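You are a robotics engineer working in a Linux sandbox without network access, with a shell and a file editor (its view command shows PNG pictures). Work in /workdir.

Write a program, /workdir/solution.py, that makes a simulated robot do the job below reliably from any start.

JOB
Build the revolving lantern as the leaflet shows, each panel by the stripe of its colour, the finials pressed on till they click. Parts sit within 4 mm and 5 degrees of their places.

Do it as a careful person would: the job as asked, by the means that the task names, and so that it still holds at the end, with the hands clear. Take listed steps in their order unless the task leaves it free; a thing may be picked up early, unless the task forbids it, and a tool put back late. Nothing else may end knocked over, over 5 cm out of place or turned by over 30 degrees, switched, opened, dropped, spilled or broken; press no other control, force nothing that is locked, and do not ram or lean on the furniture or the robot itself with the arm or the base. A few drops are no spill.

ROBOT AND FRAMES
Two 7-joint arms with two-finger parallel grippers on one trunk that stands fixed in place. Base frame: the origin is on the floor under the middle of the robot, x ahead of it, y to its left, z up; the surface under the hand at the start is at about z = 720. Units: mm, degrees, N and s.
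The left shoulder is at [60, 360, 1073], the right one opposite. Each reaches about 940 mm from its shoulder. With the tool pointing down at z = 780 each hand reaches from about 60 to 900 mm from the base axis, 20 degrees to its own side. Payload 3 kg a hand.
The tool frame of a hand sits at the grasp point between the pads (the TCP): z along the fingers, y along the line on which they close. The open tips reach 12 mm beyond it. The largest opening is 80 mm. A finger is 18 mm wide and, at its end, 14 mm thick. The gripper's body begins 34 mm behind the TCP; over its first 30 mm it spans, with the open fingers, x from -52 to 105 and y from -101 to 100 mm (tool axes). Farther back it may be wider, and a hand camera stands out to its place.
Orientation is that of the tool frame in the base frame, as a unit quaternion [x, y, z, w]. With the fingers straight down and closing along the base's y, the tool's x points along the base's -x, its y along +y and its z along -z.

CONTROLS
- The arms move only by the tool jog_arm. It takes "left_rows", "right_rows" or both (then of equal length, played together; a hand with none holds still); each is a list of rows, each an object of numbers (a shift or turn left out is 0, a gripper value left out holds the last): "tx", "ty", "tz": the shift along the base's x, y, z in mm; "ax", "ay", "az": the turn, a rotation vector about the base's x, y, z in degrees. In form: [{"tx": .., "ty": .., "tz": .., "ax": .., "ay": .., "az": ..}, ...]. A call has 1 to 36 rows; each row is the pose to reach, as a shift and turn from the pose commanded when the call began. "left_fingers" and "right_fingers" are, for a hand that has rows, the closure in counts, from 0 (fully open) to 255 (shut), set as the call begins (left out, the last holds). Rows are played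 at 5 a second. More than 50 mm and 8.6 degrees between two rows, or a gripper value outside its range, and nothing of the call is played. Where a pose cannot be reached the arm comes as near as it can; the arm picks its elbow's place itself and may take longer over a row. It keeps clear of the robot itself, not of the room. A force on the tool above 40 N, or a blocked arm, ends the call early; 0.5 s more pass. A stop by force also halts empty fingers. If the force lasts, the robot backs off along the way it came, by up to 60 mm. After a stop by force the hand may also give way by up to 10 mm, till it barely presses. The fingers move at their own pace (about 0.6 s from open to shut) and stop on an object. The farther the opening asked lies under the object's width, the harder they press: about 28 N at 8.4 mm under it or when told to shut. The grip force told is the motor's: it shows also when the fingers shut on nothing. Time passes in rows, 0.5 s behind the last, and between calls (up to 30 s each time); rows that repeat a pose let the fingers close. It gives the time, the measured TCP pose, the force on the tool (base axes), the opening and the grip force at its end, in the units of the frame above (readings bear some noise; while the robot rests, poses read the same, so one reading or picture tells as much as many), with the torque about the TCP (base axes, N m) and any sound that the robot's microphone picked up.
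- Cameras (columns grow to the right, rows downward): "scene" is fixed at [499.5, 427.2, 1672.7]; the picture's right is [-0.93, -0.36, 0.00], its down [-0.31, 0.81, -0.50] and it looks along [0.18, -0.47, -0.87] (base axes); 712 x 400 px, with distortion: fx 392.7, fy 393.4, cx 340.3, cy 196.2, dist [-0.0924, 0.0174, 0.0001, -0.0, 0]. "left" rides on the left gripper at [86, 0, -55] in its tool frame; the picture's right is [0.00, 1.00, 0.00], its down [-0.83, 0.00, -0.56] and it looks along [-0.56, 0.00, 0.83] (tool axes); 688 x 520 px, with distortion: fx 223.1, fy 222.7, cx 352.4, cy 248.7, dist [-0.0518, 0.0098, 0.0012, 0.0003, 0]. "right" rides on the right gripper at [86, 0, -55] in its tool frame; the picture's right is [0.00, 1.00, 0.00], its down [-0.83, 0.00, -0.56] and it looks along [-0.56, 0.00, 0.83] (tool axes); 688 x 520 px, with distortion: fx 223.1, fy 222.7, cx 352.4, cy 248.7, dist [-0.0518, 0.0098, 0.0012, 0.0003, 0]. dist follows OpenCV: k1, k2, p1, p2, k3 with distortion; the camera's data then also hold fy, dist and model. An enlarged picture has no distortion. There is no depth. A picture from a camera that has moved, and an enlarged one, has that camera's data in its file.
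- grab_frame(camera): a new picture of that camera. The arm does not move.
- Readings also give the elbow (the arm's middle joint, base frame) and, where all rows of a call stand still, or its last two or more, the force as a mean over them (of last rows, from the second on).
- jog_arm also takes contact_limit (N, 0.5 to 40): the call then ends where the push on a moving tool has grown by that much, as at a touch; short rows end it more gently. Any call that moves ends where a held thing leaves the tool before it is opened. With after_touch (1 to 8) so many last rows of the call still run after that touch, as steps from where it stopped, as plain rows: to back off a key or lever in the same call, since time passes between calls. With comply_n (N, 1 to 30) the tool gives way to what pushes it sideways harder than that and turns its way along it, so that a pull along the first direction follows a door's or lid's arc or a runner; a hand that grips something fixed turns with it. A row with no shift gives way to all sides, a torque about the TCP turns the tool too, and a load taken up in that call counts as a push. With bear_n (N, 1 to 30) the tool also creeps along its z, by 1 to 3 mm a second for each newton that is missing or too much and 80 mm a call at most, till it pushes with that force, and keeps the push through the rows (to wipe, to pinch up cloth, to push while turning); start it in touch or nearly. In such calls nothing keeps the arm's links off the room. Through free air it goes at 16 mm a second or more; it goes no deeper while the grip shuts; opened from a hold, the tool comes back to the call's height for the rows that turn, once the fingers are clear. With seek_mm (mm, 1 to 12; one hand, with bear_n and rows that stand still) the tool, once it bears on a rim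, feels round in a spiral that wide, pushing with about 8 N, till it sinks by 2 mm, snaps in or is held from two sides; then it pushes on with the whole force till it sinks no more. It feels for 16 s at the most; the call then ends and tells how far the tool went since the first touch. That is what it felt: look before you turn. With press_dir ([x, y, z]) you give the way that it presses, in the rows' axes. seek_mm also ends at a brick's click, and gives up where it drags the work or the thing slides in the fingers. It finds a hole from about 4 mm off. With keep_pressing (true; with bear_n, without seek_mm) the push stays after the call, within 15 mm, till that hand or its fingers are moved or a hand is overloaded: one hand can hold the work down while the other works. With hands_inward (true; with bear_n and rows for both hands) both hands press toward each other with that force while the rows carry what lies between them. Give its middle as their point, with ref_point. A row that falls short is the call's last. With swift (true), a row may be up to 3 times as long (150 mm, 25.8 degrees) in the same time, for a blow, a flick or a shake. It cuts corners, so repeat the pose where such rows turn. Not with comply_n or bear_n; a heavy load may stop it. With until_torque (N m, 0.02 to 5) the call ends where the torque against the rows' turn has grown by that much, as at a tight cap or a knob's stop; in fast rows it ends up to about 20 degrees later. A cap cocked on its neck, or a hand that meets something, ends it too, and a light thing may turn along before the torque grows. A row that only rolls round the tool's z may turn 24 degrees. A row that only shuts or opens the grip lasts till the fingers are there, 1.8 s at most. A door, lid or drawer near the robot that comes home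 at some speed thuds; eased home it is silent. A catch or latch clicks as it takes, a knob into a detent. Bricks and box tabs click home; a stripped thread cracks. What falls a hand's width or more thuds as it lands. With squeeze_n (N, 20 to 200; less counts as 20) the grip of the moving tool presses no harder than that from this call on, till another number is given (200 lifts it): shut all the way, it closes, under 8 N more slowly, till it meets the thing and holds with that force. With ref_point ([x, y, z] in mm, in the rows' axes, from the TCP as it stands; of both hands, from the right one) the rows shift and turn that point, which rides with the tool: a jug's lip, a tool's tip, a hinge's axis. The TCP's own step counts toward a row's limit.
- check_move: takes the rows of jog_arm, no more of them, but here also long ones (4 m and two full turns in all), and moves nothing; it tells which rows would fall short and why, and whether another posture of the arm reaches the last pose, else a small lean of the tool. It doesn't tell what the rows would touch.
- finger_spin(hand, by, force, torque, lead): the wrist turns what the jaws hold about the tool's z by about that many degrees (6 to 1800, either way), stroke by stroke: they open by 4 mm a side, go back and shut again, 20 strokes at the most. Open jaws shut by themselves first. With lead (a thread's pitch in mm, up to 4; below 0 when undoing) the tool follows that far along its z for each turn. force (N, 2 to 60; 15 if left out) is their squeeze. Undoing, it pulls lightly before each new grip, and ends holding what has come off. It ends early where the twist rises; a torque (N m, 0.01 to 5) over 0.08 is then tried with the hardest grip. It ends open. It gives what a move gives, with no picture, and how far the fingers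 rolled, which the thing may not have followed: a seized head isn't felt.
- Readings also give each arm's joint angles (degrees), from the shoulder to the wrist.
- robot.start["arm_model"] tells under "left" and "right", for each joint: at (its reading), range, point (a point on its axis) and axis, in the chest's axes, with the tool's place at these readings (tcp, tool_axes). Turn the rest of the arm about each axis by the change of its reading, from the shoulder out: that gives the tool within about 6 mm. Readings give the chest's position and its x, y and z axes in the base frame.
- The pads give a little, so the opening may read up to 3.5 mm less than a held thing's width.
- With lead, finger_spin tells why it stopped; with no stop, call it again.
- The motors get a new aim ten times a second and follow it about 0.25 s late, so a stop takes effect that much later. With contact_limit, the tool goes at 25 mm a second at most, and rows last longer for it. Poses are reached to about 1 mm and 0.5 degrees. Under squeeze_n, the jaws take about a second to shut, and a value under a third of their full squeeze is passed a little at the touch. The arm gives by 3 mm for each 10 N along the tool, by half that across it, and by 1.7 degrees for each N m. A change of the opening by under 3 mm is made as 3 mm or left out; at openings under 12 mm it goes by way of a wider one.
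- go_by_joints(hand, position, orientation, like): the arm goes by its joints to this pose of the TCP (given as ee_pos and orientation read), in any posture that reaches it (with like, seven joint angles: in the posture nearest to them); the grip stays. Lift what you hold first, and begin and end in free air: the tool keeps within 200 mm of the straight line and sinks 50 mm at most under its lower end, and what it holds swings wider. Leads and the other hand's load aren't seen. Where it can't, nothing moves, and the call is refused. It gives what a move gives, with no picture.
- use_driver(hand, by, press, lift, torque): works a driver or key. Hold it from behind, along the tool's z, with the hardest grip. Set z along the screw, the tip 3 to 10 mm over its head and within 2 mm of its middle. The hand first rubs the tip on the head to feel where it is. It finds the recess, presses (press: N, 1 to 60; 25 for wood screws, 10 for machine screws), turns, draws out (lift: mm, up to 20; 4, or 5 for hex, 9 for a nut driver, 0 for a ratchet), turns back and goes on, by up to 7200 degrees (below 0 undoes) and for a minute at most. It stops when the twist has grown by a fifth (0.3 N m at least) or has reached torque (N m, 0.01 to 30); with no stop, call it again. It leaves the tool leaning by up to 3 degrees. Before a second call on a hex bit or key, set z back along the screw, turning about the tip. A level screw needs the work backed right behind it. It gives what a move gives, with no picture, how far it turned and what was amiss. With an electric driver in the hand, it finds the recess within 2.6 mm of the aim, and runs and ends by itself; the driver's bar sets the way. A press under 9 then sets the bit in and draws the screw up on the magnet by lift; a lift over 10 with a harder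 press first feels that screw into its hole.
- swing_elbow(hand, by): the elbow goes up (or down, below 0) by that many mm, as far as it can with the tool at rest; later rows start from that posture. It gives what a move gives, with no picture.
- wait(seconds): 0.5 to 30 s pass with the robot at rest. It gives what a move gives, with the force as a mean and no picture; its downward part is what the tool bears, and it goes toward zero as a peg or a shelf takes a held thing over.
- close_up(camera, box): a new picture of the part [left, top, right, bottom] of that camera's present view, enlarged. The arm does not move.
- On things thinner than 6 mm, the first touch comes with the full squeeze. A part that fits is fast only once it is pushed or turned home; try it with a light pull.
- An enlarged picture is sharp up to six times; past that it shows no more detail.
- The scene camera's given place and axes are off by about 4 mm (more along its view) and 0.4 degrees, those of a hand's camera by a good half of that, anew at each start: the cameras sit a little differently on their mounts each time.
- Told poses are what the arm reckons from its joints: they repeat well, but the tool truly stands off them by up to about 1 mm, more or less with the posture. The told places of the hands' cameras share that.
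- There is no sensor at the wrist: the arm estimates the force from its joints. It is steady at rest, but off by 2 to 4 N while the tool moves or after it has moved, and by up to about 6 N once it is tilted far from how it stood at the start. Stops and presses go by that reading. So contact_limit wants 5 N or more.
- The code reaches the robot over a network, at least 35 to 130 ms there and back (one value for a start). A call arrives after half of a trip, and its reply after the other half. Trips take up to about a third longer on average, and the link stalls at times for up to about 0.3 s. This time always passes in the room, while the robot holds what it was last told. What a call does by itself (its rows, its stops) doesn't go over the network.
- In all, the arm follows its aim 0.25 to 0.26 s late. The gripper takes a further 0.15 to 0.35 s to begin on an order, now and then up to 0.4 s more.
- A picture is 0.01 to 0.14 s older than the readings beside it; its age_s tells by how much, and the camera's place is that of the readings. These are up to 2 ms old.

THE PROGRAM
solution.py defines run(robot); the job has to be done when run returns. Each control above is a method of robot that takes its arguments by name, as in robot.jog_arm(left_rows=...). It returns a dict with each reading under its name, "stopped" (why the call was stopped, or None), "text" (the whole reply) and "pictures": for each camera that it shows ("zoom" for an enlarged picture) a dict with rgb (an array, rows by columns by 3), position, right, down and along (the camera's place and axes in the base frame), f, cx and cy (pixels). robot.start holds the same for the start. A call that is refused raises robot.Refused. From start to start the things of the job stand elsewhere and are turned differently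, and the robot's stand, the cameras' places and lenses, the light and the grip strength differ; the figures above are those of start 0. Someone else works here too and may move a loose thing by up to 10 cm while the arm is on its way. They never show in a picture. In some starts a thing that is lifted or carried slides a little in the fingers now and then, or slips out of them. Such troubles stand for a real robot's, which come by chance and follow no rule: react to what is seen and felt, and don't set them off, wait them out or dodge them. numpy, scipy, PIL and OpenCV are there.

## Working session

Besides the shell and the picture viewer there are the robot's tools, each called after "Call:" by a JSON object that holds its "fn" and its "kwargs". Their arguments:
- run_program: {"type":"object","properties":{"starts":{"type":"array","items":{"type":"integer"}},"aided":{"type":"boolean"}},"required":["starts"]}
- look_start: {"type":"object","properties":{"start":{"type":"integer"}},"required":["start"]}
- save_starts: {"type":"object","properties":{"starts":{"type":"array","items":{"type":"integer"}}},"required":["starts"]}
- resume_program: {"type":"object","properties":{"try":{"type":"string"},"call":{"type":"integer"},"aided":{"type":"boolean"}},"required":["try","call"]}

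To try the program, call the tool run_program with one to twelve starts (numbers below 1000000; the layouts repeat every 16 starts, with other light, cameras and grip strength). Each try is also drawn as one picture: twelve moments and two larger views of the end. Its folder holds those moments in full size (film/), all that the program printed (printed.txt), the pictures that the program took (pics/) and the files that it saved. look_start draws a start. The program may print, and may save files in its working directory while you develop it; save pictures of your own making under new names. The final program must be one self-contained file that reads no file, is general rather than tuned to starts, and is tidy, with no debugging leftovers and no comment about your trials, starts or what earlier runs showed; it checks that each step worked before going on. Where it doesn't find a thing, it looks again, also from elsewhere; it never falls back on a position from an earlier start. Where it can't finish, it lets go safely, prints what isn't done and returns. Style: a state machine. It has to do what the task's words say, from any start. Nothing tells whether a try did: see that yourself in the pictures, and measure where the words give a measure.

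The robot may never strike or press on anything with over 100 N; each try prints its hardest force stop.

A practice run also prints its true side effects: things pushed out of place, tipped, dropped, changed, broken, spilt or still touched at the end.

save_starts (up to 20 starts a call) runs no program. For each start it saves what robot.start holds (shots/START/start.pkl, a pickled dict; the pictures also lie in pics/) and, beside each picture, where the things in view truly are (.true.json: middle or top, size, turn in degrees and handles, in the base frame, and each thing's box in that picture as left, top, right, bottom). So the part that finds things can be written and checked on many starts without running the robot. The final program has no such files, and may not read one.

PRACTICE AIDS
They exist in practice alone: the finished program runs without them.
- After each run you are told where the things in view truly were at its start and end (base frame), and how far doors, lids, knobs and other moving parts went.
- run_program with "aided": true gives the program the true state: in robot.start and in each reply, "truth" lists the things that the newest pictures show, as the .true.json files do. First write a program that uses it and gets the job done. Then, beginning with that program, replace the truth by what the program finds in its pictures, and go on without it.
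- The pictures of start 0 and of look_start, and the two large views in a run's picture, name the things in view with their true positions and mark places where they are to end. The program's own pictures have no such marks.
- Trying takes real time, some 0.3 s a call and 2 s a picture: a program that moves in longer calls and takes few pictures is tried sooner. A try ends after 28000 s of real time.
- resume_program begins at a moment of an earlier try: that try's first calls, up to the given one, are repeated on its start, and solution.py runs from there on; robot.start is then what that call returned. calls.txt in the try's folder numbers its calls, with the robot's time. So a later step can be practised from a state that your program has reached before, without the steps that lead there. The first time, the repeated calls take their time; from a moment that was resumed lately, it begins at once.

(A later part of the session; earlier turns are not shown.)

```bash
cd /workdir && cat src/e_motion.py src/h_skills.py
```

```text
# ----------------------------------------------------------------------------------------------
# The robot among the things: clearance, routes, moves and pictures.
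# ----------------------------------------------------------------------------------------------
FULL_OPENING = 80.0
ROUTE_CLEARANCE = 16.0
ROW_SHIFT, ROW_TURN, MOST_ROWS = 45.0, 7.8, 36
SAFE_HEIGHTS = (0, 860, 900, 940, 980, 1020, 1060, 1100, 1160)
ARM_MARGIN = 35.0          # by which the robot keeps its arms farther apart than their shapes need
CROWDED = "other arm"      # in a reply that tells why a row falls short


class Trouble(Exception):
    """A step didn't work as meant."""
    weight = 1


class NoWay(Trouble):
    """A hand can't get to where it is wanted."""


class Slipped(Trouble):
    """A thing has left the fingers."""


class Lost(Trouble):
    """A thing isn't to be found."""
    weight = 3


class LanternMoved(Trouble):
    """The base isn't where it was believed to be."""


class Hand:
    """An arm with its gripper and its camera."""

    def __init__(self, start, name):
        self.name, self.arm = name, Kinematics(start, name)
        self.load = None               # the thing that it holds
        self.hold = None               # that thing's pose in the tool frame
        self.grip_width = 0.0          # the opening when it took that thing
        self.aim = None                # the pose commanded, which rows count from
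        self.read(start)
        self.lens = start["pictures"][name]
        self.mount = inverse(self.pose) @ camera_pose(self.lens)
        self.mount_error, self.board_colour = np.eye(4), BOARD_COLOUR
        self.home = pose((420, self.arm.side * 470, 1120), TOOL_DOWN)

    def read(self, reply):
        rotation = Rotation.from_quat(reply[self.name + "_orientation"]).as_matrix()
        self.settle(pose(reply[self.name + "_ee_pos"], rotation))
        self.joints = np.array(reply[self.name + "_joint angles"], float)
        self.opening = float(reply[self.name + "_gripper_width"])
        if self.aim is None or reply["stopped"]:
            self.aim = self.pose

    def aimed_at(self, target):
        """Notes a command; the arm always rests within its dead band of the pose commanded."""
        off = max(distance(self.pose, target) / 0.9, angle_between(self.pose, target) / 0.6)
        self.aim = target if off <= 1 else between(self.pose, target, 0 if off > 3 else 1 / off)

    def settle(self, tool):
        self.pose = tool
        if self.load:
            self.load.pose = tool @ self.hold

    def holds(self):
        """Whether the fingers are still as far apart as when they took their load."""
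        return self.opening > self.grip_width - min(4.0, 0.6 * self.grip_width)

    def gripper(self, tool):
        return [solid.moved(tool) for solid in PALM[:3] + finger_solids(self.opening)]

    def solids(self, tool=None, joints=None, margin=0.0):
        """The hand and the arm with a margin, as they stand or at another pose."""
        tool, joints = (self.pose, self.joints) if tool is None else (tool, joints)
        middles, radii = self.arm.balls(joints)
        return self.gripper(tool) + [solid.moved(tool) for solid in PALM[3:] + [CAMERA_BODY]] + [
            Solid(pose(middle), (radius, radius, 0.8 * radius), True)
            for middle, radius in zip(middles[0], radii + margin)]


def paced(poses, steps):
    """Poses one row apart along a path, no farther than the step that each stretch allows."""
    times = [0.0]
    for a, b, step in zip(poses, poses[1:], steps):
        shift, spin = distance(a, b), angle_between(a, b)
        times.append(times[-1] + max((shift + 1.5 * spin) / step, shift / ROW_SHIFT,
                                     spin / ROW_TURN, 1e-6))
    places = np.interp(np.linspace(0, times[-1], math.ceil(times[-1]) + 1)[1:],
                       times, np.arange(len(poses)))
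    stretches = np.minimum(places.astype(int), len(poses) - 2)
    return [between(poses[i], poses[i + 1], place - i) for i, place in zip(stretches, places)]


def row_to(target, start):
    spin = turn_vector(target[:3, :3] @ start[:3, :3].T)
    values = np.r_[target[:3, 3] - start[:3, 3], spin].round(3).tolist()
    return dict(zip(("tx", "ty", "tz", "ax", "ay", "az"), values))


def counts(opening):
    return int(round(255 * (1 - np.clip(opening / FULL_OPENING, 0, 1))))


class Cell:
    """The robot and the things that it knows of."""

    def __init__(self, robot):
        self.robot = robot
        self.left, self.right = self.hands = [Hand(robot.start, name) for name in ("left", "right")]
        self.things = []
        self.unexplored = []           # solids around what hasn't been looked at yet
        self.heard = ""

    def call(self, control, **arguments):
        try:
            reply = getattr(self.robot, control)(**arguments)
        except self.robot.Refused as refusal:
            raise Trouble(f"{control} was refused: {refusal}") from refusal
        self.heard += str(reply.get("heard") or "")
        for hand in self.hands:
            if hand.name + "_ee_pos" in reply:
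                hand.read(reply)
        return reply

    def other(self, hand):
        return self.right if hand is self.left else self.left

    def solids(self, *without):
        return [TABLE] + [solid for thing in self.things if thing not in without
                          for solid in thing.solids()]

    def play(self, hand, poses, opening=None, **options):
        """Leads the tool through poses, one to a row, and gives the last call's reply."""
        if opening is not None:
            options[hand.name + "_fingers"] = counts(opening)
        while True:
            near = itertools.takewhile(lambda target: angle_between(target, hand.aim) < 170, poses[:MOST_ROWS])
            rows = [row_to(target, hand.aim) for target in near]
            reply = self.call("jog_arm", **{hand.name + "_rows": rows}, **options)
            reached, poses = poses[len(rows) - 1], poses[len(rows):]
            if not reply["stopped"]:
                hand.aimed_at(reached)
            if hand.load and opening is None and not hand.holds():
                raise Slipped(f"a {hand.load.kind.name} has slipped out of the fingers")
            if CROWDED in reply["text"] and distance(hand.pose, reached) > 2:
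                raise NoWay("the arms are in each other's way")
            if reply["stopped"] or not poses or distance(hand.pose, reached) > 4:
                return reply

    def glide(self, hand, waypoints, step=15.0, rest=1, **options):
        """Moves straight from waypoint to waypoint."""
        poses = [row for a, b in zip([hand.aim] + waypoints, waypoints)
                 for row in paced([a, b], [step])]
        return self.play(hand, poses + poses[-1:] * rest, **options)

    def clearances(self, hand, joints, opening, solids):
        """The room around the hand, its load and its arm, at each posture of a path."""
        skin = [PALM_SKIN[::2], finger_skin(opening)[::2], finger_skin(hand.opening)[1::2]]
        skin = np.vstack(skin + ([apply(hand.hold, hand.load.kind.skin)] if hand.load else []))
        middles, radii = hand.arm.balls(joints)
        for tool, balls in zip(hand.arm.forward(joints)[0], middles):
            yield min(least_gap(apply(tool, skin), solids), least_gap(balls, solids, radii))

    def exits(self, hand, tool, joints, height, aside, opening, solids):
        """Clear ways from a pose, first aside and then up to a height, as postures and their room."""
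        rise, first = max(0.0, height - tool[2, 3]), shifted(tool, aside)
        for back in (0.0, 0.5) if rise else (0.0,):
            top = hand.arm.within_reach(shifted(first, rise * (UP - back * tool[:3, 2] * (1, 1, 0))))
            path = hand.arm.follow(joints, [first] * any(aside) + ([top] if rise else []))
            if path is not None:
                room = list(self.clearances(hand, path, opening, solids))
                if min(room) > min(room[0], 8.0) - 2:
                    yield path, room

    def route(self, hand, target, posture, opening, solids):
        """The rows of a clear way to the target in that posture, or None."""
        lowest, afar = min(hand.pose[2, 3], target[2, 3]), distance(hand.pose, target) > 70
        heights = [height for height in SAFE_HEIGHTS
                   if height > lowest or (height == 0 and (lowest >= SAFE_HEIGHTS[1] or not afar))]
        outward, ways_in = np.array((0, hand.arm.side, 0)), {}
        asides = 0 * outward, 130 * outward, -110 * hand.pose[:3, 2], 130 * outward - (130, 0, 0)
        for aside, height in itertools.product(asides, heights):
            if height not in ways_in:
                ways_in[height] = list(self.exits(hand, target, posture, height, asides[0], opening, solids))
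            for (up, first), (down, last) in itertools.product(
                    self.exits(hand, hand.pose, hand.joints, height, aside, opening, solids), ways_in[height]):
                count = math.ceil(np.abs(down[-1] - up[-1]) @ (8, 8, 6, 6, 2, 3, 1.5) / 30) + 1
                joints = np.vstack([up, np.linspace(up[-1], down[-1], count + 1)[1:-1], down[::-1]])
                tools = [hand.aim, *hand.arm.forward(joints)[0][1:-1], target]
                done = np.cumsum([0] + [distance(a, b) + angle_between(a, b)
                                        for a, b in zip(tools, tools[1:])])
                needed = np.minimum(first[0] + 0.15 * done, last[0] + 0.15 * (done[-1] - done))
                across, room = slice(len(up), -len(down)), list(first)
                for gap, need in zip(self.clearances(hand, joints[across], opening, solids), needed[across]):
                    if gap < min(need, ROUTE_CLEARANCE) - 2:
                        break
                    room.append(gap)
                else:
                    room = np.maximum(room + last[::-1], 0.0)
                    return paced(tools, 12 + 1.2 * np.minimum(room[:-1], room[1:]))
        return None

    def travel(self, hand, target, posture=None, opening=None, alone=True):
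        """Goes to the target by a clear way, if need be by way of home. Alone: the other goes home."""
        other = self.other(hand)
        if alone:
            self.withdraw(other)
        width = hand.opening if opening is None else opening
        for _ in range(4):
            postures = hand.arm.postures(target, hand.joints) if posture is None else [posture]
            if not postures:
                break
            goal = min(postures, key=lambda joints: np.abs(joints - hand.joints).sum())
            apart = next(self.clearances(hand, hand.joints[None], width, other.solids()))
            solids = self.solids(hand.load) + self.unexplored
            solids += other.solids(margin=np.clip(apart - 10, 0, ARM_MARGIN))
            rows = self.route(hand, target, goal, width, solids)
            if rows:
                reply = self.play(hand, rows + rows[-1:], opening)
                if reply["stopped"]:
                    raise Trouble(f"the {hand.name} hand was stopped: {reply['stopped']}")
                self.raise_elbow(hand, goal)
                if distance(hand.pose, target) < 3 and angle_between(hand.pose, target) < 2:
                    return
            elif alone and target is not hand.home and distance(hand.pose, hand.home) > 10:
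                self.travel(hand, hand.home)
            else:
                break
        raise NoWay(f"the {hand.name} hand finds no way to {target[:3, 3].round()}")

    def raise_elbow(self, hand, posture):
        """Brings the elbow back up if the arm has let it sink below that of the posture meant."""
        meant, found = hand.arm.forward([posture, hand.joints])[1][:, 3, 2]
        if meant - found > 20:
            self.call("swing_elbow", hand=hand.name, by=float(meant - found))
            self.note("elbow", by=float(meant - found), left=float(meant - hand.arm.forward(hand.joints)[1][0, 3, 2]))  #dev

    def withdraw(self, hand):
        """Takes a hand home; if the other one bars the way, that one goes home first."""
        if distance(hand.pose, hand.home) < 10:
            return
        try:
            self.travel(hand, hand.home, alone=False)
        except NoWay:
            for one in (self.other(hand), hand):
                self.travel(one, one.home, alone=False)

    def has_room(self, hand, target):
        """Whether the robot would let a hand go straight to a pose past the other arm."""
        rows = [row_to(between(hand.aim, target, share), hand.aim) for share in (0.2, 0.6, 1.0)]
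        return CROWDED not in self.call("check_move", **{hand.name + "_rows": rows})["text"]

    def picture(self, hand, points, margin=10.0):
        """An enlarged picture from a hand's camera that shows the points and a margin around."""
        lens, local = hand.lens, apply(inverse(hand.pose @ hand.mount), np.atleast_2d(points))
        depth = np.maximum(local[:, 2], 10.0)
        flat = np.clip(local[:, :2] / depth[:, None], -1.8, 1.8)
        square = (flat ** 2).sum(1, keepdims=True)
        flat *= 1 + lens["dist"][0] * square + lens["dist"][1] * square ** 2
        pixels = flat * lens["f"] + (lens["cx"], lens["cy"])
        size = np.array(lens["rgb"].shape[1::-1], float)
        border = (margin * lens["f"] / depth)[:, None]
        low, high = np.clip((pixels - border).min(0), 0, size), np.clip((pixels + border).max(0), 0, size)
        span = size * max(((high - low) / size).max(), 1 / 6)
        corner = np.clip((low + high - span) / 2, 0, size - span)
        reply = self.call("close_up", camera=hand.name,
                          box=np.r_[corner, corner + span].round().astype(int).tolist())
        blockers = hand.gripper(hand.pose) + self.other(hand).solids()
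        return View(reply["pictures"]["zoom"], hand, blockers)

    def viewpoints(self, hand, points, azimuth, elevation, reach, spin=None, period=360.0,
                   keep_off=(), hidden_by=None):
        """Tool poses and postures from which the camera sees the points, the best first.

        It is wanted at that azimuth (within the period), elevation and reach from them."""
        points = np.atleast_2d(points)
        target = points.mean(0)
        outward = heading(target - hand.arm.shoulder)
        turns = np.array([tool_rotation(outward + swing, lean, roll)
                          for swing in (-50, -25, 0, 25, 50) for lean in (0, 20, 40, 60)
                          for roll in ((-90, 0, 90, 180) if spin is None else (spin,))])
        eyes = [target + turn((0, 0, around)) @ turn((0, -up, 0)) @ (far, 0, 0)
                for around in azimuth + np.arange(0, 360, 22.5)
                for up in (elevation - 15, elevation, elevation + 15)
                for far in (0.8 * reach, reach, 1.25 * reach, 1.6 * reach)]
        tools = np.tile(np.eye(4), (len(eyes), len(turns), 1, 1))
        tools[..., :3, :3] = turns
        tools[..., :3, 3] = np.array(eyes)[:, None] - turns @ hand.mount[:3, 3]
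        tools = np.vstack([hand.aim[None], tools.reshape(-1, 4, 4)])
        cameras = tools @ hand.mount
        ways = cameras[:, :3, 3] - target
        local = (points - cameras[:, None, :3, 3]) @ cameras[:, :3, :3]
        aside, under = np.degrees(np.arctan2(local[..., :2].transpose(2, 0, 1), local[..., 2]))
        framing = ((aside / 45) ** 6 + ((under + 15) / 32) ** 6).mean(1)
        far = np.linalg.norm(ways, axis=1)
        around = wrapped(np.degrees(np.arctan2(ways[:, 1], ways[:, 0])) - azimuth, period)
        up = np.degrees(np.arcsin(ways[:, 2] / far))
        cost = ((around * np.cos(np.radians(elevation)) / 22) ** 2 + ((up - elevation) / 18) ** 2
                + (np.log(far / reach) / 0.3) ** 2 + framing
                + angles_from(hand.pose[:3, :3], tools) / 150 + 1.5)
        cost[0] += -1.5 if spin is None else np.inf
        cost[(hand.arm.slack(tools) < 5) | (framing > 12)] = np.inf
        solids = self.solids(hand.load) + self.unexplored + list(keep_off)
        hidden_by = self.solids(hand.load) if hidden_by is None else hidden_by
        waiting = [(cost[i], False, i) for i in np.argsort(cost)[:500] if np.isfinite(cost[i])]
        while waiting:
            total, rated, i = heapq.heappop(waiting)
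            if not rated:
                blocked = hidden(cameras[i][:3, 3], points, hidden_by + hand.gripper(tools[i]), -0.6)
                heapq.heappush(waiting, (total + 12 * blocked.mean(), True, i))
            elif least_gap(apply(tools[i], PALM_SKIN[::3]), solids) >= 20:
                for posture in hand.arm.postures(tools[i], hand.joints) if i else [hand.joints]:
                    if next(self.clearances(hand, posture[None], hand.opening, solids)) > 20:
                        yield tools[i], posture
                        break

    def face(self, hand, points, *wishes, alone=True, suits=lambda: True, **more):
        """Brings a hand's camera to a good view of the points that suits; tells whether it could."""
        for tool, posture in itertools.islice(self.viewpoints(hand, points, *wishes, **more), 8):
            try:
                if distance(tool, hand.aim) > 0:
                    self.travel(hand, tool, posture, alone=alone)
            except NoWay:
                continue
            if suits():
                return True
        return False


# ----------------------------------------------------------------------------------------------
# Skills: gripping, measuring a held part against its seat, steering it, and letting go.
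# ----------------------------------------------------------------------------------------------
TOUCH = 7.0                # N; the push at which a guarded move ends
PRESS = 33.0               # N; the most that a finial is pressed with
PRESS_TRAVEL = 16.0        # beyond the touch; the arm gives by so much under a firm push
PLACE_SHIFT, PLACE_TURN = 4.0, 5.0


class Builder(Planner):
    """The planner, the lantern's seats and the single moves of the work."""

    def __init__(self, robot):
        super().__init__(robot)
        self.seats = lantern_seats()

    def lantern(self):
        return [self.base] + [seat.thing for seat in self.seats if seat.thing]

    def loose(self, kind):
        return [thing for thing in self.every(kind) if thing not in self.lantern()]

    def set_fingers(self, hand, opening):
        self.play(hand, [hand.aim], opening)

    def grip(self, hand, thing, grip, tool):
        """Comes down on a thing with open fingers and closes them on it."""
        above, opening = shifted(tool, 14 * rising(tool)), hand.opening
        self.glide(hand, [above, tool], step=8.0, contact_limit=TOUCH + 1)
        if distance(hand.pose, tool) > 2.5:
            raise Trouble(f"the fingers met something on the way to a {thing.kind.name}")
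        self.set_fingers(hand, 0.0)
        self.note("grip", thing, width=hand.opening, off=hand.pose[:3, 3] - tool[:3, 3])  #dev
        if not max(0.5, grip.width - 6) < hand.opening < grip.width + 4:
            self.set_fingers(hand, opening)
            raise Trouble(f"the fingers didn't close on a {thing.kind.name}")
        hand.load, hand.hold, hand.grip_width = thing, inverse(grip.tool), hand.opening
        thing.views, thing.support, thing.sunk = [], None, 0.0

    def rise(self, hand, by, way=None):
        self.glide(hand, [shifted(hand.aim, by * (rising(hand.aim) if way is None else way))],
                   step=8.0, rest=0, contact_limit=2 * TOUCH)

    def let_go(self, hand, opening):
        self.set_fingers(hand, opening)
        hand.load = hand.hold = None
        self.rise(hand, PICK_RISE)

    def post_watcher(self, hand, points, lowest):
        """Brings the other hand to look at the points along the fingers' closing line.

        It leaves room for the hand to go down to the lowest pose. Gives the hands that see them."""
        watcher, path = self.other(hand), hand.arm.follow(hand.joints, [lowest])
        keep_off = hand.solids(margin=ARM_MARGIN)
        keep_off += hand.solids(lowest, path[-1], ARM_MARGIN) if path is not None else []
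        top = shifted(hand.pose, 25 * UP)
        keep_off += hand.gripper(top) + [CAMERA_BODY.moved(top)] + hand.load.solids()
        aslant = 45 if hand.load.kind is FINIAL else 0

        def leaves_room():
            nearer = 8 * unit((watcher.pose - hand.pose)[:3, 3] * (1, 1, 0))
            return self.has_room(hand, shifted(lowest, nearer - PRESS_TRAVEL * UP))

        if self.face(watcher, points, heading(hand.pose[:3, 1]) + aslant, 35, 230, alone=False,
                     suits=leaves_room, period=180 - 2 * aslant, keep_off=keep_off,
                     hidden_by=self.solids(hand.load) + hand.solids()):
            return [hand, watcher]
        self.travel(watcher, watcher.home, alone=False)
        return [hand]

    def gauge(self, thing, seat, lookers, holder=None):
        """Measures a part and the lantern around its seat in the same pictures.

        The lantern is placed as the first of the lookers reckons it. Gives the part's quality."""
        near = [guide.thing for guide in seat.guides] + self.every(CROWN) * (seat.kind is FINIAL)
        mouth = apply(seat.entry(self.base.pose), seat.kind.skin * (1, 1, 0))
        views = [self.picture(hand, np.vstack([mouth, thing.skin()]), 34) for hand in lookers]
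        before, frame = self.base.pose, pose(mouth.mean(0))
        fit = Fit(views, [thing, self.base] + near, self.solids(thing, self.base, *near))
        whole = fit.free([self.base] + near + [thing] * (holder is None), (1.2, 1.2, 0.6, 0.1, 0.1, 0.5), frame)
        plays = [fit.free([other], (0.3, 0.3, 0.3, 0.7, 0.7, 1.0 if other.kind is CROWN else 2.0))
                 for other in near]
        fit.search(whole, 3.0, [self.base] + near, views[:1])
        for view in views[1:]:
            fit.search(fit.free([view], (1.3, 1.3, 1.3, 0.08, 0.08, 0.08), frame), 4.0, [self.base] + near, [view])
        for other, play in zip(near, plays):
            fit.search(play, 4.0, [other])
        if holder:
            play, pitch = 1.5 if thing.kind.is_round else 0.6, min(2.5, thing.kind.radius / 15)
            own = fit.free([thing], (2.0, 1.0, 2.0, min(play, pitch), pitch, play), holder.pose)
        else:
            own = fit.free([thing], (1.5, 1.5, 1.5, 1.5, 1.5, 2.0), pose(thing.middle()))
        fit.search(own, 5.0, [thing])
        fit.refine()
        quality = fit.quality(thing)
        if quality < GOOD_FIT + 0.1:
            quality = fit.start_over(own, thing, (4, 1, 5, 1.5, 10, 1.5) if holder else (5, 5, 5, 4, 4, 4))
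        for other in self.lantern():
            if other not in fit.things:
                other.pose = self.base.pose @ inverse(before) @ other.pose
        frame_quality = max(fit.quality(other) for other in [self.base] + near)
        self.note("gauge", thing, views=views, things=fit.things, q=quality, fq=frame_quality, own=own.value, whole=whole.value[[0, 1, 2, 5]])  #dev
        if frame_quality < GOOD_FIT:
            raise LanternMoved("the lantern isn't where it was")
        if holder:
            holder.hold = inverse(holder.pose) @ thing.pose
        return quality

    def find_lantern(self):
        """Finds the base anew, and takes it that the parts on it have moved along."""
        before, parts = self.base.pose, self.lantern()[1:]
        hand = min(self.hands, key=lambda hand: (hand.load is not None, abs(hand.arm.shoulder[1] - before[1, 3])))
        top = self.region((-80, 80), (-80, 80), BASE_HEIGHT)
        views = self.tour([(hand, [top], azimuth, 45, 300) for azimuth in (180, 180 - 55 * hand.arm.side)])
        if not views or self.measure(self.base, views, (4, 4, 0.3, 0.05, 0.05, 2), (14.0, 5.0)) < GOOD_FIT:
            self.base.pose = before
            self.seek(self.base)
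        self.base.pose, self.base.in_doubt = BASE.twin(self.base.pose, before), False
        for part in parts:
            part.pose = self.base.pose @ inverse(before) @ part.pose

    def steer(self, hand, goal, **options):
        """Brings the held part to a pose, turning it only if its tilt or yaw is truly off."""
        thing = hand.load
        goal = thing.kind.twin(goal, thing.pose)
        if angle_between(goal, thing.pose) > 0.55:
            target = goal @ inverse(thing.pose) @ hand.aim
        else:
            target = shifted(hand.aim, goal[:3, 3] - thing.pose[:3, 3])
        return self.glide(hand, [target], **options)

    def slide(self, hand, position, **options):
        """Shifts the held part's origin to a position without turning it."""
        return self.glide(hand, [shifted(hand.aim, position - hand.load.pose[:3, 3])], **options)

    def push_down(self, hand, by):
        """Presses down by so much at most, and tells whether a click has been heard."""
        self.glide(hand, [shifted(hand.aim, -by * UP)], step=1.5, rest=2, contact_limit=PRESS)
        return "snap" in self.heard or "click" in self.heard

    def depth_in(self, thing, seat):
        """How far the highest point of a part's underside is past its seat's entry."""
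        underside = apply(thing.pose, thing.kind.skin * (1, 1, 0))
        return seat.entry(self.base.pose)[2, 3] - underside[:, 2].max()

    def misfit(self, seat, thing):
        """How far a part is from its place: in mm at its middle, and in degrees."""
        place = seat.kind.twin(self.base.pose @ seat.local, thing.pose)
        return (float(np.linalg.norm(apply(place, seat.kind.middle) - thing.middle())),
                angle_between(place, thing.pose))
```

```bash
cd /workdir && cat src/i_job.py
```

```text
# ----------------------------------------------------------------------------------------------
# The job as a state machine. Each state is a method that gives the next state.
# ----------------------------------------------------------------------------------------------
MOST_TROUBLES = 6          # in a row, with nothing achieved between them
MOST_FETCHES = 90
ENTRY_TRIES = 5
WELL_PLAY = 15.0           # from a finger in the middle of a well to its wall
PUSHER = pose((-91.8, 0, 25), tool_rotation(0, 30))     # the tool with its tips at the base's side


class Job(Builder):
    def __init__(self, robot):
        super().__init__(robot)
        self.task = None               # the plan that is being carried out
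        self.seat = None               # where it leads; None if the thing is only put aside
        self.lookers = []
        self.origin = None             # where the base stood at first
        self.site = None               # where the lantern is built
        self.left_lying = set()        # finials that can't be stood up where they are
        self.trouble = None
        self.troubles = self.tries = self.fetches = 0

    def run(self):
        state = self.survey
        state = getattr(self, 'first', state)  #dev
        while state:
            self.note("state", name=state.__name__)  #dev
            try:
                state = state()
            except Trouble as trouble:
                print(f"Trouble: {trouble}.")
                self.trouble, self.troubles = trouble, self.troubles + trouble.weight
                state = self.recover if self.troubles <= MOST_TROUBLES else self.finish

    def survey(self):
        self.take_stock()
        self.origin = self.base.pose
        self.site = self.best_site()
        return self.choose

    def best_site(self):
        """Where the base has to stand for the panels to be in reach: as near its place as may be."""
        sites = []
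        for drag in DRAGS:
            site = shifted(self.origin, (-drag, 0, 0))
            frame = [Thing(seat.kind, site @ seat.local) for seat in self.seats if seat.step in (4, 5)]
            self.things += frame
            plans = [self.cheapest([(panel, seat) for panel in self.every(seat.kind)], site)[0]
                     for seat in self.seats if seat.kind in PANELS]
            del self.things[-len(frame):]
            worst = max(plan.cost if plan else np.inf for plan in plans)
            self.note("site", drag=drag, worst=worst)  #dev
            sites.append((worst + 0.05 * drag + 2.0 * (drag > 0) + 3.0 * (drag > 45), -drag, site))
            if worst < 7:
                break
        return min(sites, key=lambda entry: entry[:2])[2]

    def cheapest(self, pairs, base):
        """The cheapest plan for any pair of a thing and a seat, and that seat."""
        best, chosen = None, None
        for thing, seat in pairs:
            plan = self.plan(thing, self.seat_places(seat, base), best.cost - 0.5 if best else np.inf)
            if plan:
                best, chosen = plan, seat
        return best, chosen

    def footprint(self):
        """The room that the lantern takes, from where the base stands to where it is to stand."""
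        block = box((-80, 80), (-80, 80), (0, 185))
        return [block.moved(frame) for frame in (self.base.pose, self.site, self.origin)]

    def plan_aside(self, thing, upright):
        """Plans to put a thing where there is room around it, and tells whether that can be done."""
        spots = self.free_spots(thing, self.footprint(), upright)
        self.task = spots and self.plan(thing, spots)
        return bool(self.task)

    def choose(self):
        """Decides what is to be moved next, and how."""
        empty = [seat for seat in self.seats if not seat.thing]
        self.task, self.seat, self.tries = None, None, 0
        if any(thing.in_doubt for thing in self.things):
            return self.look_again
        if not empty or self.fetches > MOST_FETCHES:
            return self.push_back
        to_drag = len(empty) == len(self.seats) and distance(self.base.pose, self.site) > 8
        for thing in sorted(self.loose(FINIAL), key=lambda thing: tilt_of(thing.pose)):
            in_the_way = least_gap(thing.skin(), self.footprint()) < 39
            if in_the_way or (tilt_of(thing.pose) > 20 and thing not in self.left_lying):
                if self.plan_aside(thing, True):
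                    return self.approach
                self.left_lying.add(thing)
        for thing in self.loose(FINIAL):
            if least_gap(thing.skin(), self.footprint()) < 39 and self.plan_aside(thing, False):
                return self.approach
        for thing in self.loose(TEA_LIGHT) + self.loose(CAROUSEL):
            if to_drag and least_gap(thing.skin(), self.footprint()) < 8 and self.plan_aside(thing, True):
                return self.approach
        if to_drag:
            self.task = self.plan(self.base, Places(self.site @ self.base.kind.symmetries[:1]))
            if self.task:
                return self.approach
        supports = [thing.support for thing in self.things]
        for seat in [seat for seat in empty if seat.step == empty[0].step]:
            parts = [thing for thing in self.loose(seat.kind) if thing not in supports]
            self.task, self.seat = self.cheapest([(thing, seat) for thing in parts], self.base.pose)
            if self.task:
                return self.approach
        return self.unblock

    def unblock(self):
        """Plans to lean a panel that bars the way to the next part on another, or to shift the part."""
        seat = next(seat for seat in self.seats if not seat.thing)
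        places = self.seat_places(seat, self.base.pose)
        panels = [panel for kind in PANELS for panel in self.loose(kind)]
        movable = [panel for panel in panels if panel not in [other.support for other in panels]]
        for count, part in itertools.product((1, 2), self.loose(seat.kind)):
            near = sorted(movable, key=lambda panel: distance(panel.pose, part.pose))
            for panel, *more in itertools.combinations(near[:3], count):
                if not self.plan(part, places, without=[panel] + more):
                    continue
                uprights = [other for other in panels if other not in [panel] + more and not other.support]
                uprights.sort(key=lambda other: (round(other.pose[0, 3] / 30), distance(other.pose, panel.pose)))
                for frame, support in ((frame, other) for other in uprights
                                       for frame in self.leaning_places(panel, other)):
                    self.task = self.plan(panel, Places(frame @ panel.kind.symmetries))
                    before, panel.pose = panel.pose, frame
                    freed = self.task and self.plan(part, places, without=more)
                    panel.pose = before
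                    if freed:
                        self.task.support = support
                        return self.approach
        for part in self.loose(seat.kind) if seat.kind not in PANELS + (CROWN,) else ():
            may_stand, may_lie = seat.kind not in STANDS, seat.kind is FINIAL or tilt_of(part.pose) > 45
            if (may_stand and self.plan_aside(part, True)) or (may_lie and self.plan_aside(part, False)):
                self.failures.append(self.task.place.tool)
                return self.approach
        raise Trouble(f"no {seat.kind.name} can be brought to its place")

    def look_again(self):
        """Finds the things whose places are in doubt."""
        if self.base.in_doubt:
            self.find_lantern()
            if len(self.lantern()) == 1 and distance(self.base.pose, self.site) > DRAGS[-1]:
                self.origin = self.base.pose
                self.site = self.best_site()
        for thing in [thing for thing in self.things if thing.in_doubt]:
            self.seek(thing)
        return self.choose

    def approach(self):
        """Brings the hand over the thing and makes sure that the thing is still there."""
        hand, thing, pick = self.task.hand, self.task.thing, self.task.pick
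        self.note("task", thing, plan=self.task)  #dev
        self.fetches += 1
        self.travel(hand, pick.above, pick.posture, pick.opening)
        thing.in_doubt = not self.confirm(thing, hand)
        tool = thing.kind.twin(thing.pose, pick.frame) @ self.task.grip.tool
        if thing.in_doubt or distance(tool, pick.tool) > 3.5 or angle_between(tool, pick.tool) > 4:
            thing.views = []
            return self.choose
        pick.tool = tool
        return self.drag if thing is self.base else self.grasp

    def grasp(self):
        task = self.task
        self.grip(task.hand, task.thing, task.grip, task.pick.tool)
        self.rise(task.hand, task.pick.rise)
        return self.carry

    def drag(self):
        """Draws the base to the site, with a finger in each of its wells."""
        hand, tool = self.task.hand, self.task.pick.tool
        self.glide(hand, [shifted(tool, 12 * UP)], step=8.0, rest=0, contact_limit=TOUCH)
        self.glide(hand, [shifted(tool, -2 * UP)], step=2.0, contact_limit=TOUCH)
        if hand.pose[2, 3] > tool[2, 3] + 3:
            raise Trouble("the fingers don't go into the wells")
        way = (self.site - self.base.pose)[:3, 3] * (1, 1, 0)
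        self.base.in_doubt = True
        reply = self.glide(hand, [shifted(hand.pose, way + WELL_PLAY * unit(way) - UP)], step=3.0, contact_limit=25)
        self.note("push", off=hand.pose[:3, 3] - tool[:3, 3], way=way, reply=reply)  #dev
        self.base.pose = shifted(self.base.pose, way)
        self.glide(hand, [shifted(hand.aim, 1.5 * UP - 4 * unit(way))], rest=0)
        self.rise(hand, PICK_RISE)
        return self.choose

    def carry(self):
        hand, place = self.task.hand, self.task.place
        self.travel(hand, place.above, place.posture)
        if not self.seat:
            return self.set_down
        entry = self.seat.entry(self.base.pose)
        points = apply(entry, self.seat.kind.skin[::1 + len(self.seat.kind.skin) // 24] * (1, 1, 0.3) + 3 * UP)
        self.lookers = self.post_watcher(hand, points, place.tool)
        return self.line_up

    def set_down(self):
        """Puts a thing aside and sees how it has come to stand."""
        hand, thing, place = self.task.hand, self.task.thing, self.task.place
        self.glide(hand, [shifted(place.tool, 10 * UP)], step=10.0, rest=0, contact_limit=TOUCH)
        self.glide(hand, [place.tool], step=2.5, contact_limit=TOUCH)
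        self.let_go(hand, place.opening)
        thing.support = self.task.support
        self.left_lying.discard(thing)
        if thing.support:
            thing.pose, thing.in_doubt, thing.support.in_doubt = place.frame, True, True
            return self.choose
        if tilt_of(thing.pose) < 30 and thing.kind not in STANDS:
            thing.pose = flat_pose(*thing.pose[:2, 3], BOARD_TOP, yaw_of(thing.pose))
        view = self.picture(hand, thing.skin(), 30)
        quality = self.measure(thing, [view], (4, 4, 0.3, 0.3, 0.3, 15), (8.0, 4.0))
        self.note("aside", thing, views=[view], q=quality, off=thing.pose[:3, 3] - place.frame[:3, 3])  #dev
        thing.views, thing.in_doubt = [view], quality < GOOD_FIT
        return self.choose

    def sight(self):
        """Measures the held part; if it has slid far, the way to its seat has to be planned anew."""
        hand, before = self.task.hand, self.task.hand.hold
        if self.gauge(hand.load, self.seat, self.lookers, hand) < GOOD_FIT - 0.15:
            hand.hold = before
            raise Trouble(f"the {self.seat.kind.name} isn't in the hand as it should be")
        if angle_between(self.seat.kind.twin(before, hand.hold), hand.hold) > 7:
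            raise Trouble(f"the {self.seat.kind.name} has turned in the fingers")

    def line_up(self):
        """Steers the part, by what the cameras see, to just over its seat."""
        hand, thing = self.task.hand, self.task.thing
        for height in (6.5, 3.5):
            self.sight()
            entry = self.seat.entry(self.base.pose)
            over = thing.pose[2, 3] - entry[2, 3]
            if over > height + 8 or angle_between(thing.kind.twin(entry, thing.pose), thing.pose) > 2:
                self.steer(hand, shifted(entry, max(over - 1.5, height + 4) * UP), step=5.0)
            self.steer(hand, shifted(entry, height * UP), step=5.0, contact_limit=TOUCH)
        for height in (2.3, 1.1):
            self.slide(hand, entry[:3, 3] + height * UP)
        self.note("lined", off=thing.pose[:3, 3] - entry[:3, 3], turn=turn_vector(thing.kind.twin(entry, thing.pose)[:3, :3] @ thing.pose[:3, :3].T))  #dev
        return self.enter

    def enter(self):
        """Lowers the part a little way into its seat, and backs out if it doesn't go in."""
        hand, thing = self.task.hand, self.task.thing
        entry, sink = self.seat.entry(self.base.pose), min(5.0, self.seat.depth - 1.5)
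        self.heard = ""
        reply = self.slide(hand, entry[:3, 3] - sink * UP, step=1.3, contact_limit=TOUCH)
        self.sight()
        depth = self.depth_in(thing, self.seat)
        self.note("enter", depth=depth, reply=reply)  #dev
        if depth > sink - 2.6:
            return self.press if thing.kind is FINIAL else self.lower
        self.rise(hand, 11.0, UP)
        self.tries += 1
        if self.tries >= ENTRY_TRIES:
            raise Trouble(f"a {thing.kind.name} doesn't go into its seat")
        return self.line_up

    def lower(self):
        """Lowers the part to the bottom of its seat; where it sticks, it is eased and set right."""
        hand, thing = self.task.hand, self.task.thing
        way_in = self.task.place.rise - self.seat.hover - 0.2
        for force in (TOUCH, TOUCH + 3, TOUCH + 6):
            bottom = self.seat.entry(self.base.pose)[:3, 3] - way_in * UP
            if thing.pose[2, 3] > bottom[2] + 10:
                self.slide(hand, bottom + 6 * UP, step=4.0, rest=0, contact_limit=force + 2)
            if thing.pose[2, 3] < bottom[2] + 12:
                self.slide(hand, bottom, step=1.5, contact_limit=force)
            self.note("lower", left=thing.pose[:3, 3] - bottom)  #dev
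            if thing.pose[2, 3] < bottom[2] + 3:
                return self.release
            self.rise(hand, 2.0, UP)
            self.sight()
            entry = self.seat.entry(self.base.pose)
            self.steer(hand, shifted(entry, (thing.pose[2, 3] - entry[2, 3]) * UP), contact_limit=force)
        raise Trouble(f"a {thing.kind.name} sticks in its seat")

    def press(self):
        """Presses a finial home. If it doesn't click, the finger tips bear on it from above."""
        hand, thing = self.task.hand, self.task.thing
        rest = self.seat.depth - self.depth_in(thing, self.seat)
        clicked = self.push_down(hand, rest + PRESS_TRAVEL - 1) or self.push_down(hand, PRESS_TRAVEL + 4)
        self.note("press", clicked=clicked, depth=self.depth_in(thing, self.seat))  #dev
        self.let_go(hand, self.task.place.opening)
        thing.pose = shifted(self.seat.entry(self.base.pose), -self.seat.depth * UP)
        if not clicked:
            tips = pose(apply(thing.pose, FINIAL.top), hand.aim[:3, :3]) @ pose(-FINGER_TIP * UP)
            self.glide(hand, [shifted(tips, 25 * UP), shifted(tips, 8 * UP)], opening=4.0, contact_limit=TOUCH)
            clicked = self.push_down(hand, 8 + PRESS_TRAVEL + 3)
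            self.rise(hand, PICK_RISE, UP)
        if not clicked:
            print("A finial was pressed hard, but no click was heard.")
            return self.inspect
        self.seat.thing, self.troubles = thing, 0
        return self.choose

    def release(self):
        self.let_go(self.task.hand, self.task.place.opening)
        return self.inspect

    def inspect(self):
        """Makes sure that the part sits in its place, by a second look if the first leaves doubt."""
        thing, seat, hand = self.task.thing, self.seat, self.task.hand
        for last_look in (False, True):
            quality = self.gauge(thing, seat, self.lookers)
            off, turned = self.misfit(seat, thing)
            self.note("inspect", thing, off=off, turned=turned, at=(inverse(self.base.pose) @ thing.pose)[:3, 3])  #dev
            if quality > GOOD_FIT - 0.1 and off < PLACE_SHIFT and turned < PLACE_TURN:
                seat.thing, self.troubles = thing, 0
                return self.choose
            if not last_look:
                self.face(hand, thing.skin()[::8], heading(hand.pose[:3, 0]), 35, 220, alone=False)
        thing.sunk, thing.in_doubt = self.depth_in(thing, seat) + seat.hover, quality < GOOD_FIT - 0.1
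        self.task = None
        raise Trouble(f"a {thing.kind.name} doesn't sit in its place")

    def get_clear(self):
        """Lifts the working hand out of where it was working."""
        hand, task = self.task.hand, self.task
        if hand.load and not hand.holds():
            self.set_fingers(hand, task.place.opening)
            hand.load = None
        near = [stance.above[2, 3] for stance in (task.pick, task.place)
                if np.linalg.norm((stance.above - hand.pose)[:2, 3]) < 25]
        self.rise(hand, max([10.0] + [height - hand.pose[2, 3] for height in near]), UP)

    def recover(self):
        """Gets clear after a trouble, and goes on with what is in the hand or looks again."""
        if self.site is None:
            return self.survey
        if not self.task:
            return self.choose
        hand, self.tries = self.task.hand, 0
        self.failures.append((self.task.place if hand.load else self.task.pick).tool)
        self.get_clear()
        if isinstance(self.trouble, LanternMoved):
            self.find_lantern()
        if not hand.load:
            self.task.thing.in_doubt = not isinstance(self.trouble, NoWay)
            return self.choose
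        places = (self.seat_places(self.seat, self.base.pose) if self.seat
                  else Places(self.task.place.frame @ hand.load.kind.symmetries))
        plan = self.replan(self.task, places)
        if not plan or self.troubles == MOST_TROUBLES - 1:
            plan, self.seat = self.replan(self.task, self.way_back()), None
        if not plan:
            raise Trouble(f"there is no place for the {hand.load.kind.name} in the hand")
        self.task = plan
        return self.carry

    def way_back(self):
        """The place that the thing in the hand was taken from."""
        return Places(self.task.pick.tool @ self.task.hand.hold, rises=self.task.pick.rise)

    def push_back(self):
        """Pushes the lantern, by the near side of its base, to where the base stood at first."""
        self.task, forward = None, self.origin[:3, 0]
        hand = self.left if self.base.pose[1, 3] > 0 else self.right
        tool = pose(self.base.pose[:3, 3], self.origin[:3, :3]) @ PUSHER
        for short in (4.0, 0.0, 0.0):
            way = (self.origin - self.base.pose)[:3, 3] * (1, 1, 0)
            self.note("push", way=way, yaw=yaw_of(self.base.pose) - yaw_of(self.origin))  #dev
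            ahead = way @ forward
            if ahead < 1.5:
                break
            self.travel(hand, shifted(tool, -25 * forward), opening=FULL_OPENING)
            self.glide(hand, [shifted(tool, -2 * forward)], step=6.0, rest=0, contact_limit=25)
            aside = np.clip(way - ahead * forward, -0.4 * ahead, 0.4 * ahead)
            self.glide(hand, [shifted(tool, (ahead - min(short, ahead / 2)) * forward + aside)],
                       step=3.0, contact_limit=25)
            for thing in self.lantern():
                thing.pose = shifted(thing.pose, (hand.aim - tool)[:3, 3] * (1, 1, 0))
            tool = hand.aim
            self.glide(hand, [shifted(tool, -25 * forward)])
            self.find_lantern()
        return self.finish

    def finish(self):
        """Puts back what is still held, takes the hands away and tells what isn't done."""
        for hand in sorted(self.hands, key=lambda hand: hand.load is None):
            try:
                if hand.load:
                    self.get_clear()
                plan = hand.load and self.replan(self.task, self.way_back())
                if plan:
                    self.travel(hand, plan.place.above, plan.place.posture)
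                if hand.load:
                    self.glide(hand, [shifted(hand.aim, -300 * UP)], step=4.0, contact_limit=TOUCH)
                    self.let_go(hand, self.task.place.opening)
                self.withdraw(hand)
            except Trouble as trouble:
                print(f"Trouble: {trouble}.")
        missing = [seat.kind.name for seat in self.seats if not seat.thing]
        print("Not in place: " + ", ".join(missing) + "." if missing else "The lantern is built.")


def run(robot):
    Job(robot).run()
```

```bash
cd /workdir && cat src/g_plan.py
```

```text
# ----------------------------------------------------------------------------------------------
# Planning: the places in the lantern, and the hand and grip that bring a thing to a place.
# ----------------------------------------------------------------------------------------------
PICK_RISE = 40.0           # from a grip up to where the hand comes from and goes to
PALM_ROOM, FINGER_ROOM, ARM_ROOM = 3.0, 0.8, 6.0
DRAGS = (0, 15, 30, 44, 58)
PROP_TILT = 12.0           # of a panel that leans on another


class Seat:
    """A place in the lantern.

    A part goes into it from straight above, for the last stretch (depth) led by the base or by
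    the parts in the seats that are its guides. It is first measured higher up by hover."""

    def __init__(self, step, kind, local, depth, guides=(), hover=12.0):
        self.step, self.kind, self.local = step, kind, local
        self.depth, self.guides, self.hover = depth, guides, hover
        self.thing = None

    def entry(self, base):
        """The pose in which a part begins to go in, as the guides truly stand."""
        frame = shifted(base @ self.local, self.depth * UP)
        if not self.guides:
            return frame
        meant = np.array([apply(base @ seat.local, seat.kind.top) for seat in self.guides])
        found = np.array([apply(seat.thing.pose, seat.kind.top) for seat in self.guides])
        arms, moves = meant - meant.mean(0), found - meant
        yaw = math.degrees(np.cross(arms, moves)[:, 2].sum() / ((arms ** 2).sum() + 1))
        return shifted(frame, moves.mean(0) * (1, 1, 0)) @ flat_pose(0, 0, 0, yaw)


def lantern_seats():
    """All the seats, in the order of the leaflet's steps and the far ones first."""
    shoulder = BASE_HEIGHT + BAR_LENGTH
    lights = [Seat(2, TEA_LIGHT, pose((0, side * WELL_OFFSET, BASE_HEIGHT - WELL_DEPTH)), WELL_DEPTH)
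              for side in (1, -1)]
    spindle = Seat(3, SPINDLE, pose(UP * (BASE_HEIGHT - SPINDLE_DEPTH)), SPINDLE_DEPTH)
    carousel = Seat(4, CAROUSEL, pose(UP * (BASE_HEIGHT + CAROUSEL_LIFT)),
                    SPINDLE.top[2] - SPINDLE_DEPTH - CAROUSEL_LIFT, [spindle])
    posts = [Seat(5, POST, pose((x * POST_OFFSET, y * POST_OFFSET, BASE_HEIGHT - TENON_LENGTH)),
                  TENON_LENGTH) for x in (1, -1) for y in (1, -1)]
    panels = []
    for kind, x, y in ((RED_PANEL, 1, 0), (YELLOW_PANEL, 0, 1), (YELLOW_PANEL, 0, -1), (RED_PANEL, -1, 0)):
        local = flat_pose(x * POST_OFFSET, y * POST_OFFSET, BASE_HEIGHT, 90 * x)
        guides = [post for post in posts if post.local[:2, 3] @ (x, y) > 0]
        panels.append(Seat(6, kind, local, BAR_LENGTH, guides, PEG_LENGTH + 10))
    crown = Seat(7, CROWN, pose(UP * shoulder), PEG_LENGTH, posts)
    finials = [Seat(8, FINIAL, pose((*post.local[:2, 3], shoulder + CROWN_THICKNESS)),
                    PEG_LENGTH - CROWN_THICKNESS, [post]) for post in posts]
    return lights + [spindle, carousel] + posts + panels + [crown] + finials


def rising(tool):
    """The way up that keeps the pads in their planes."""
    return unit(UP - tool[2, 1] * tool[:3, 1])


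class Places:
    """Poses that a thing may be taken from or put to, what each costs, and the rise from it."""

    def __init__(self, frames, costs=0.0, rises=PICK_RISE):
        self.frames = np.array(frames).reshape(-1, 4, 4)
        self.costs, self.rises = (np.broadcast_to(values, len(self.frames)) for values in (costs, rises))


class Stance:
    """A way for a hand to stand at a thing: the thing's pose, the tool's, and the opening."""

    def __init__(self, places, index, tool, opening, cost):
        self.index, self.frame, self.rise = index, places.frames[index], places.rises[index]
        self.tool, self.opening, self.cost = tool, opening, cost
        self.above = shifted(tool, self.rise * rising(tool))
        self.posture = None            # at the pose above


class Plan:
    def __init__(self, hand, thing, grip, pick, place):
        self.hand, self.thing, self.grip, self.pick, self.place = hand, thing, grip, pick, place
        self.cost = grip.penalty + pick.cost + place.cost
        self.support = None            # what the thing is to lean on


class Planner(Scene):
    """The scene, and the means to choose how to move the things in it."""

    def __init__(self, robot):
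        super().__init__(robot)
        self.failures = []             # tool poses that have led to trouble

    def stance(self, hand, grip, places, solids, limit, barred):
        """The cheapest stance under a limit with room for the hand, or None.

        The places with the barred indices are left out, and those without room are added to them."""
        tools = places.frames @ grip.tool
        raised = tools + places.rises[:, None, None] * (pose(UP) - np.eye(4))
        slack = np.minimum(hand.arm.slack(tools), hand.arm.slack(raised))
        easy = tool_rotation(heading(tools[0, :3, 3] - hand.arm.shoulder), 15)
        costs = places.costs + angles_from(easy, tools) / 70 + (np.maximum(0, 40 - slack) / 16) ** 2
        for failure in self.failures:
            near = np.linalg.norm(tools[:, :3, 3] - failure[:3, 3], axis=1) < 15
            costs += 3.0 * (near & (angles_from(failure[:3, :3], tools) < 25))
        costs[(slack < 0) | (tools[:, 2, 2] > -0.15)] = np.inf
        costs[barred] = np.inf
        left = np.flatnonzero(costs < limit)
        corners = (PALM_CORNERS @ tools[left, :3, :3].transpose(0, 2, 1) + tools[left, None, :3, 3]).reshape(-1, 3)
        gaps = np.minimum(self.board.solids()[0].gap(corners), corners[:, 2] - TABLE_TOP)
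        costs[left[gaps.reshape(-1, len(PALM_CORNERS)).min(1) < PALM_ROOM]] = np.inf
        best = None
        for i in np.argsort(costs):
            if costs[i] >= limit:
                break
            way = [shifted(tools[i], rise * rising(tools[i]))
                   for rise in np.linspace(0, places.rises[i], 2 + int(places.rises[i] // 30))]
            room = least_gap(apply(way[0], PALM_SKIN), solids)
            if room >= PALM_ROOM:
                room = min(room, *(least_gap(apply(tool, PALM_SKIN), solids) for tool in way[1:]))
            if room < PALM_ROOM:
                barred.append(i)
                continue
            for spare in (16, 11, 7):
                fingers = np.vstack([finger_skin(grip.width + spare), finger_skin(grip.width)])
                gap = least_gap(np.vstack([apply(tool, fingers) for tool in way]), solids)
                cost = costs[i] + max(0, 10 - room) / 2 + max(0, 3 - gap) + (16 - spare) / 8
                if gap >= FINGER_ROOM and cost < limit:
                    best = Stance(places, i, tools[i], grip.width + spare, cost)
                    limit = cost
                if gap > 3:
                    break
        return best

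    def posed(self, hand, stance, solids, barred):
        """Finds the arm a posture for a stance, or else bars it; tells whether there is one."""
        postures = hand.arm.postures(stance.above, hand.joints)
        for posture in sorted(postures, key=lambda joints: np.abs(joints - hand.joints).sum()):
            path = hand.arm.follow(posture, [stance.tool])
            if path is not None:
                middles, radii = hand.arm.balls(path[[0, -1]])
                if min(least_gap(balls, solids, radii) for balls in middles) > ARM_ROOM:
                    stance.posture = posture
                    return True
        barred.append(stance.index)
        return False

    def plan(self, thing, places, limit=np.inf, without=()):
        """The cheapest plan under a limit to take a thing and bring it to one of the places."""
        solids, best = self.solids(thing, *without), None
        starts = Places(thing.pose @ thing.kind.symmetries, rises=max(PICK_RISE, thing.sunk + 12))
        for grip, hand in itertools.product(thing.kind.grips, self.hands):
            no_picks, no_places = [], []
            while len(no_places) < 300:
                left = limit - grip.penalty
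                pick = self.stance(hand, grip, starts, solids, left, no_picks)
                place = pick and self.stance(hand, grip, places, solids, left - pick.cost, no_places)
                if not place:
                    break
                if self.posed(hand, pick, solids, no_picks) and self.posed(hand, place, solids, no_places):
                    best = Plan(hand, thing, grip, pick, place)
                    limit = best.cost - 0.3
                    break
        return best

    def replan(self, plan, places):
        """The plan for a thing that is in the hand already, as it sits there, or None."""
        hand, solids, barred = plan.hand, self.solids(plan.thing), []
        grip = Grip(inverse(hand.hold), plan.grip.width, 0.0)
        while place := self.stance(hand, grip, places, solids, np.inf, barred):
            if self.posed(hand, place, solids, barred):
                return Plan(hand, plan.thing, grip, plan.pick, place)
        return None

    def seat_places(self, seat, base):
        """Where a part may be let go in its seat; a panel may slide the last of the way by itself."""
        shorts = np.array((0.0, 10.0, 20.0) if seat.kind in PANELS else (0.0,))
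        frames = [shifted(base @ seat.local, short * UP) @ seat.kind.symmetries for short in shorts]
        shorts = shorts.repeat(seat.kind.turns)
        return Places(frames, shorts / 4, seat.depth + seat.hover - shorts)

    def free_spots(self, thing, keep_off, upright=True):
        """Places on the board for a thing, with room around it and clear of some solids.

        A lying thing may be let go with a tilt that it rights itself from. If it isn't to be
        upright, it lies with its top towards the robot."""
        xs, ys = np.meshgrid(np.arange(-140, 141, 10), np.arange(-400, 401, 10))
        points = apply(self.board.pose, np.c_[xs.ravel(), ys.ravel(), np.full(xs.size, BOARD_THICKNESS)])
        radius = thing.kind.skin[:, 0].max()
        others = [solid for other in self.things if other not in (thing, self.board) for solid in other.solids()]
        room, away = (np.min([solid.gap(points + 12 * UP) for solid in solids], 0) - radius
                      for solids in (others, keep_off))
        reach = np.max([np.linalg.norm((points - hand.arm.shoulder)[:, :2], axis=1) for hand in self.hands], 0)
        costs = (np.maximum(0, 45 - room) / 12 + np.maximum(0, 85 - away) / 12
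                 + np.maximum(0, reach - 740) / 60)
        costs[(room < 18) | (away < 45)] = np.inf
        if upright:
            leans = (0, 8, 14, 19) if tilt_of(thing.pose) > 60 else (0,)
            ways = [(flat_pose(0, 0, 1.0 + radius * math.sin(math.radians(tilt)), yaw)
                     @ pose(rotation=turn((0, tilt, 0))), (tilt / 8) ** 2)
                    for yaw in range(0, 360, 15) for tilt in leans]
        else:
            ways = [(flat_pose(0, 0, 1.0, yaw) @ thing.kind.rests[1] @ roll, abs(yaw - 180) / 30)
                    for yaw in range(90, 271, 30) for roll in thing.kind.symmetries[::thing.kind.turns // 4]]
        frames, prices = [], []
        for _ in range(12):
            i = costs.argmin()
            for frame, price in ways if np.isfinite(costs[i]) else ():
                skin = apply(frame, thing.kind.skin[::4]) + points[i]
                if upright or min(least_gap(skin, others), least_gap(skin, keep_off) - 25) > 10:
                    frames.append(shifted(frame, points[i]))
                    prices.append(costs[i] + price)
            costs[np.linalg.norm(points - points[i], axis=1) < 35] = np.inf
        return Places(frames, prices) if frames else None

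    def leaning_places(self, panel, upright):
        """Poses in which a panel leans towards an upright one with an end jutting out past it."""
        plane = panel.kind.twin(flat_pose(*upright.pose[:3, 3], yaw_of(upright.pose)), flat_pose(0, 0, 0, -90))
        for side, jut in itertools.product((0, 180), (-50, 50)):
            def leaning(foot):
                return plane @ flat_pose(0, 0, 1.0, side) @ pose((jut, foot, 0), turn((PROP_TILT, 0, 0)))

            edge = spaced((-52, -1.5, 117), (52, -1.5, 117), 4)
            for foot in np.arange(40.0, 15.0, -0.5):
                if least_gap(apply(leaning(foot), edge), upright.solids()) < 1.0:
                    frame = leaning(foot + 0.5)
                    if least_gap(apply(frame, panel.kind.skin), self.solids(panel, upright, self.board)) > 1:
                        yield frame
                    break
```

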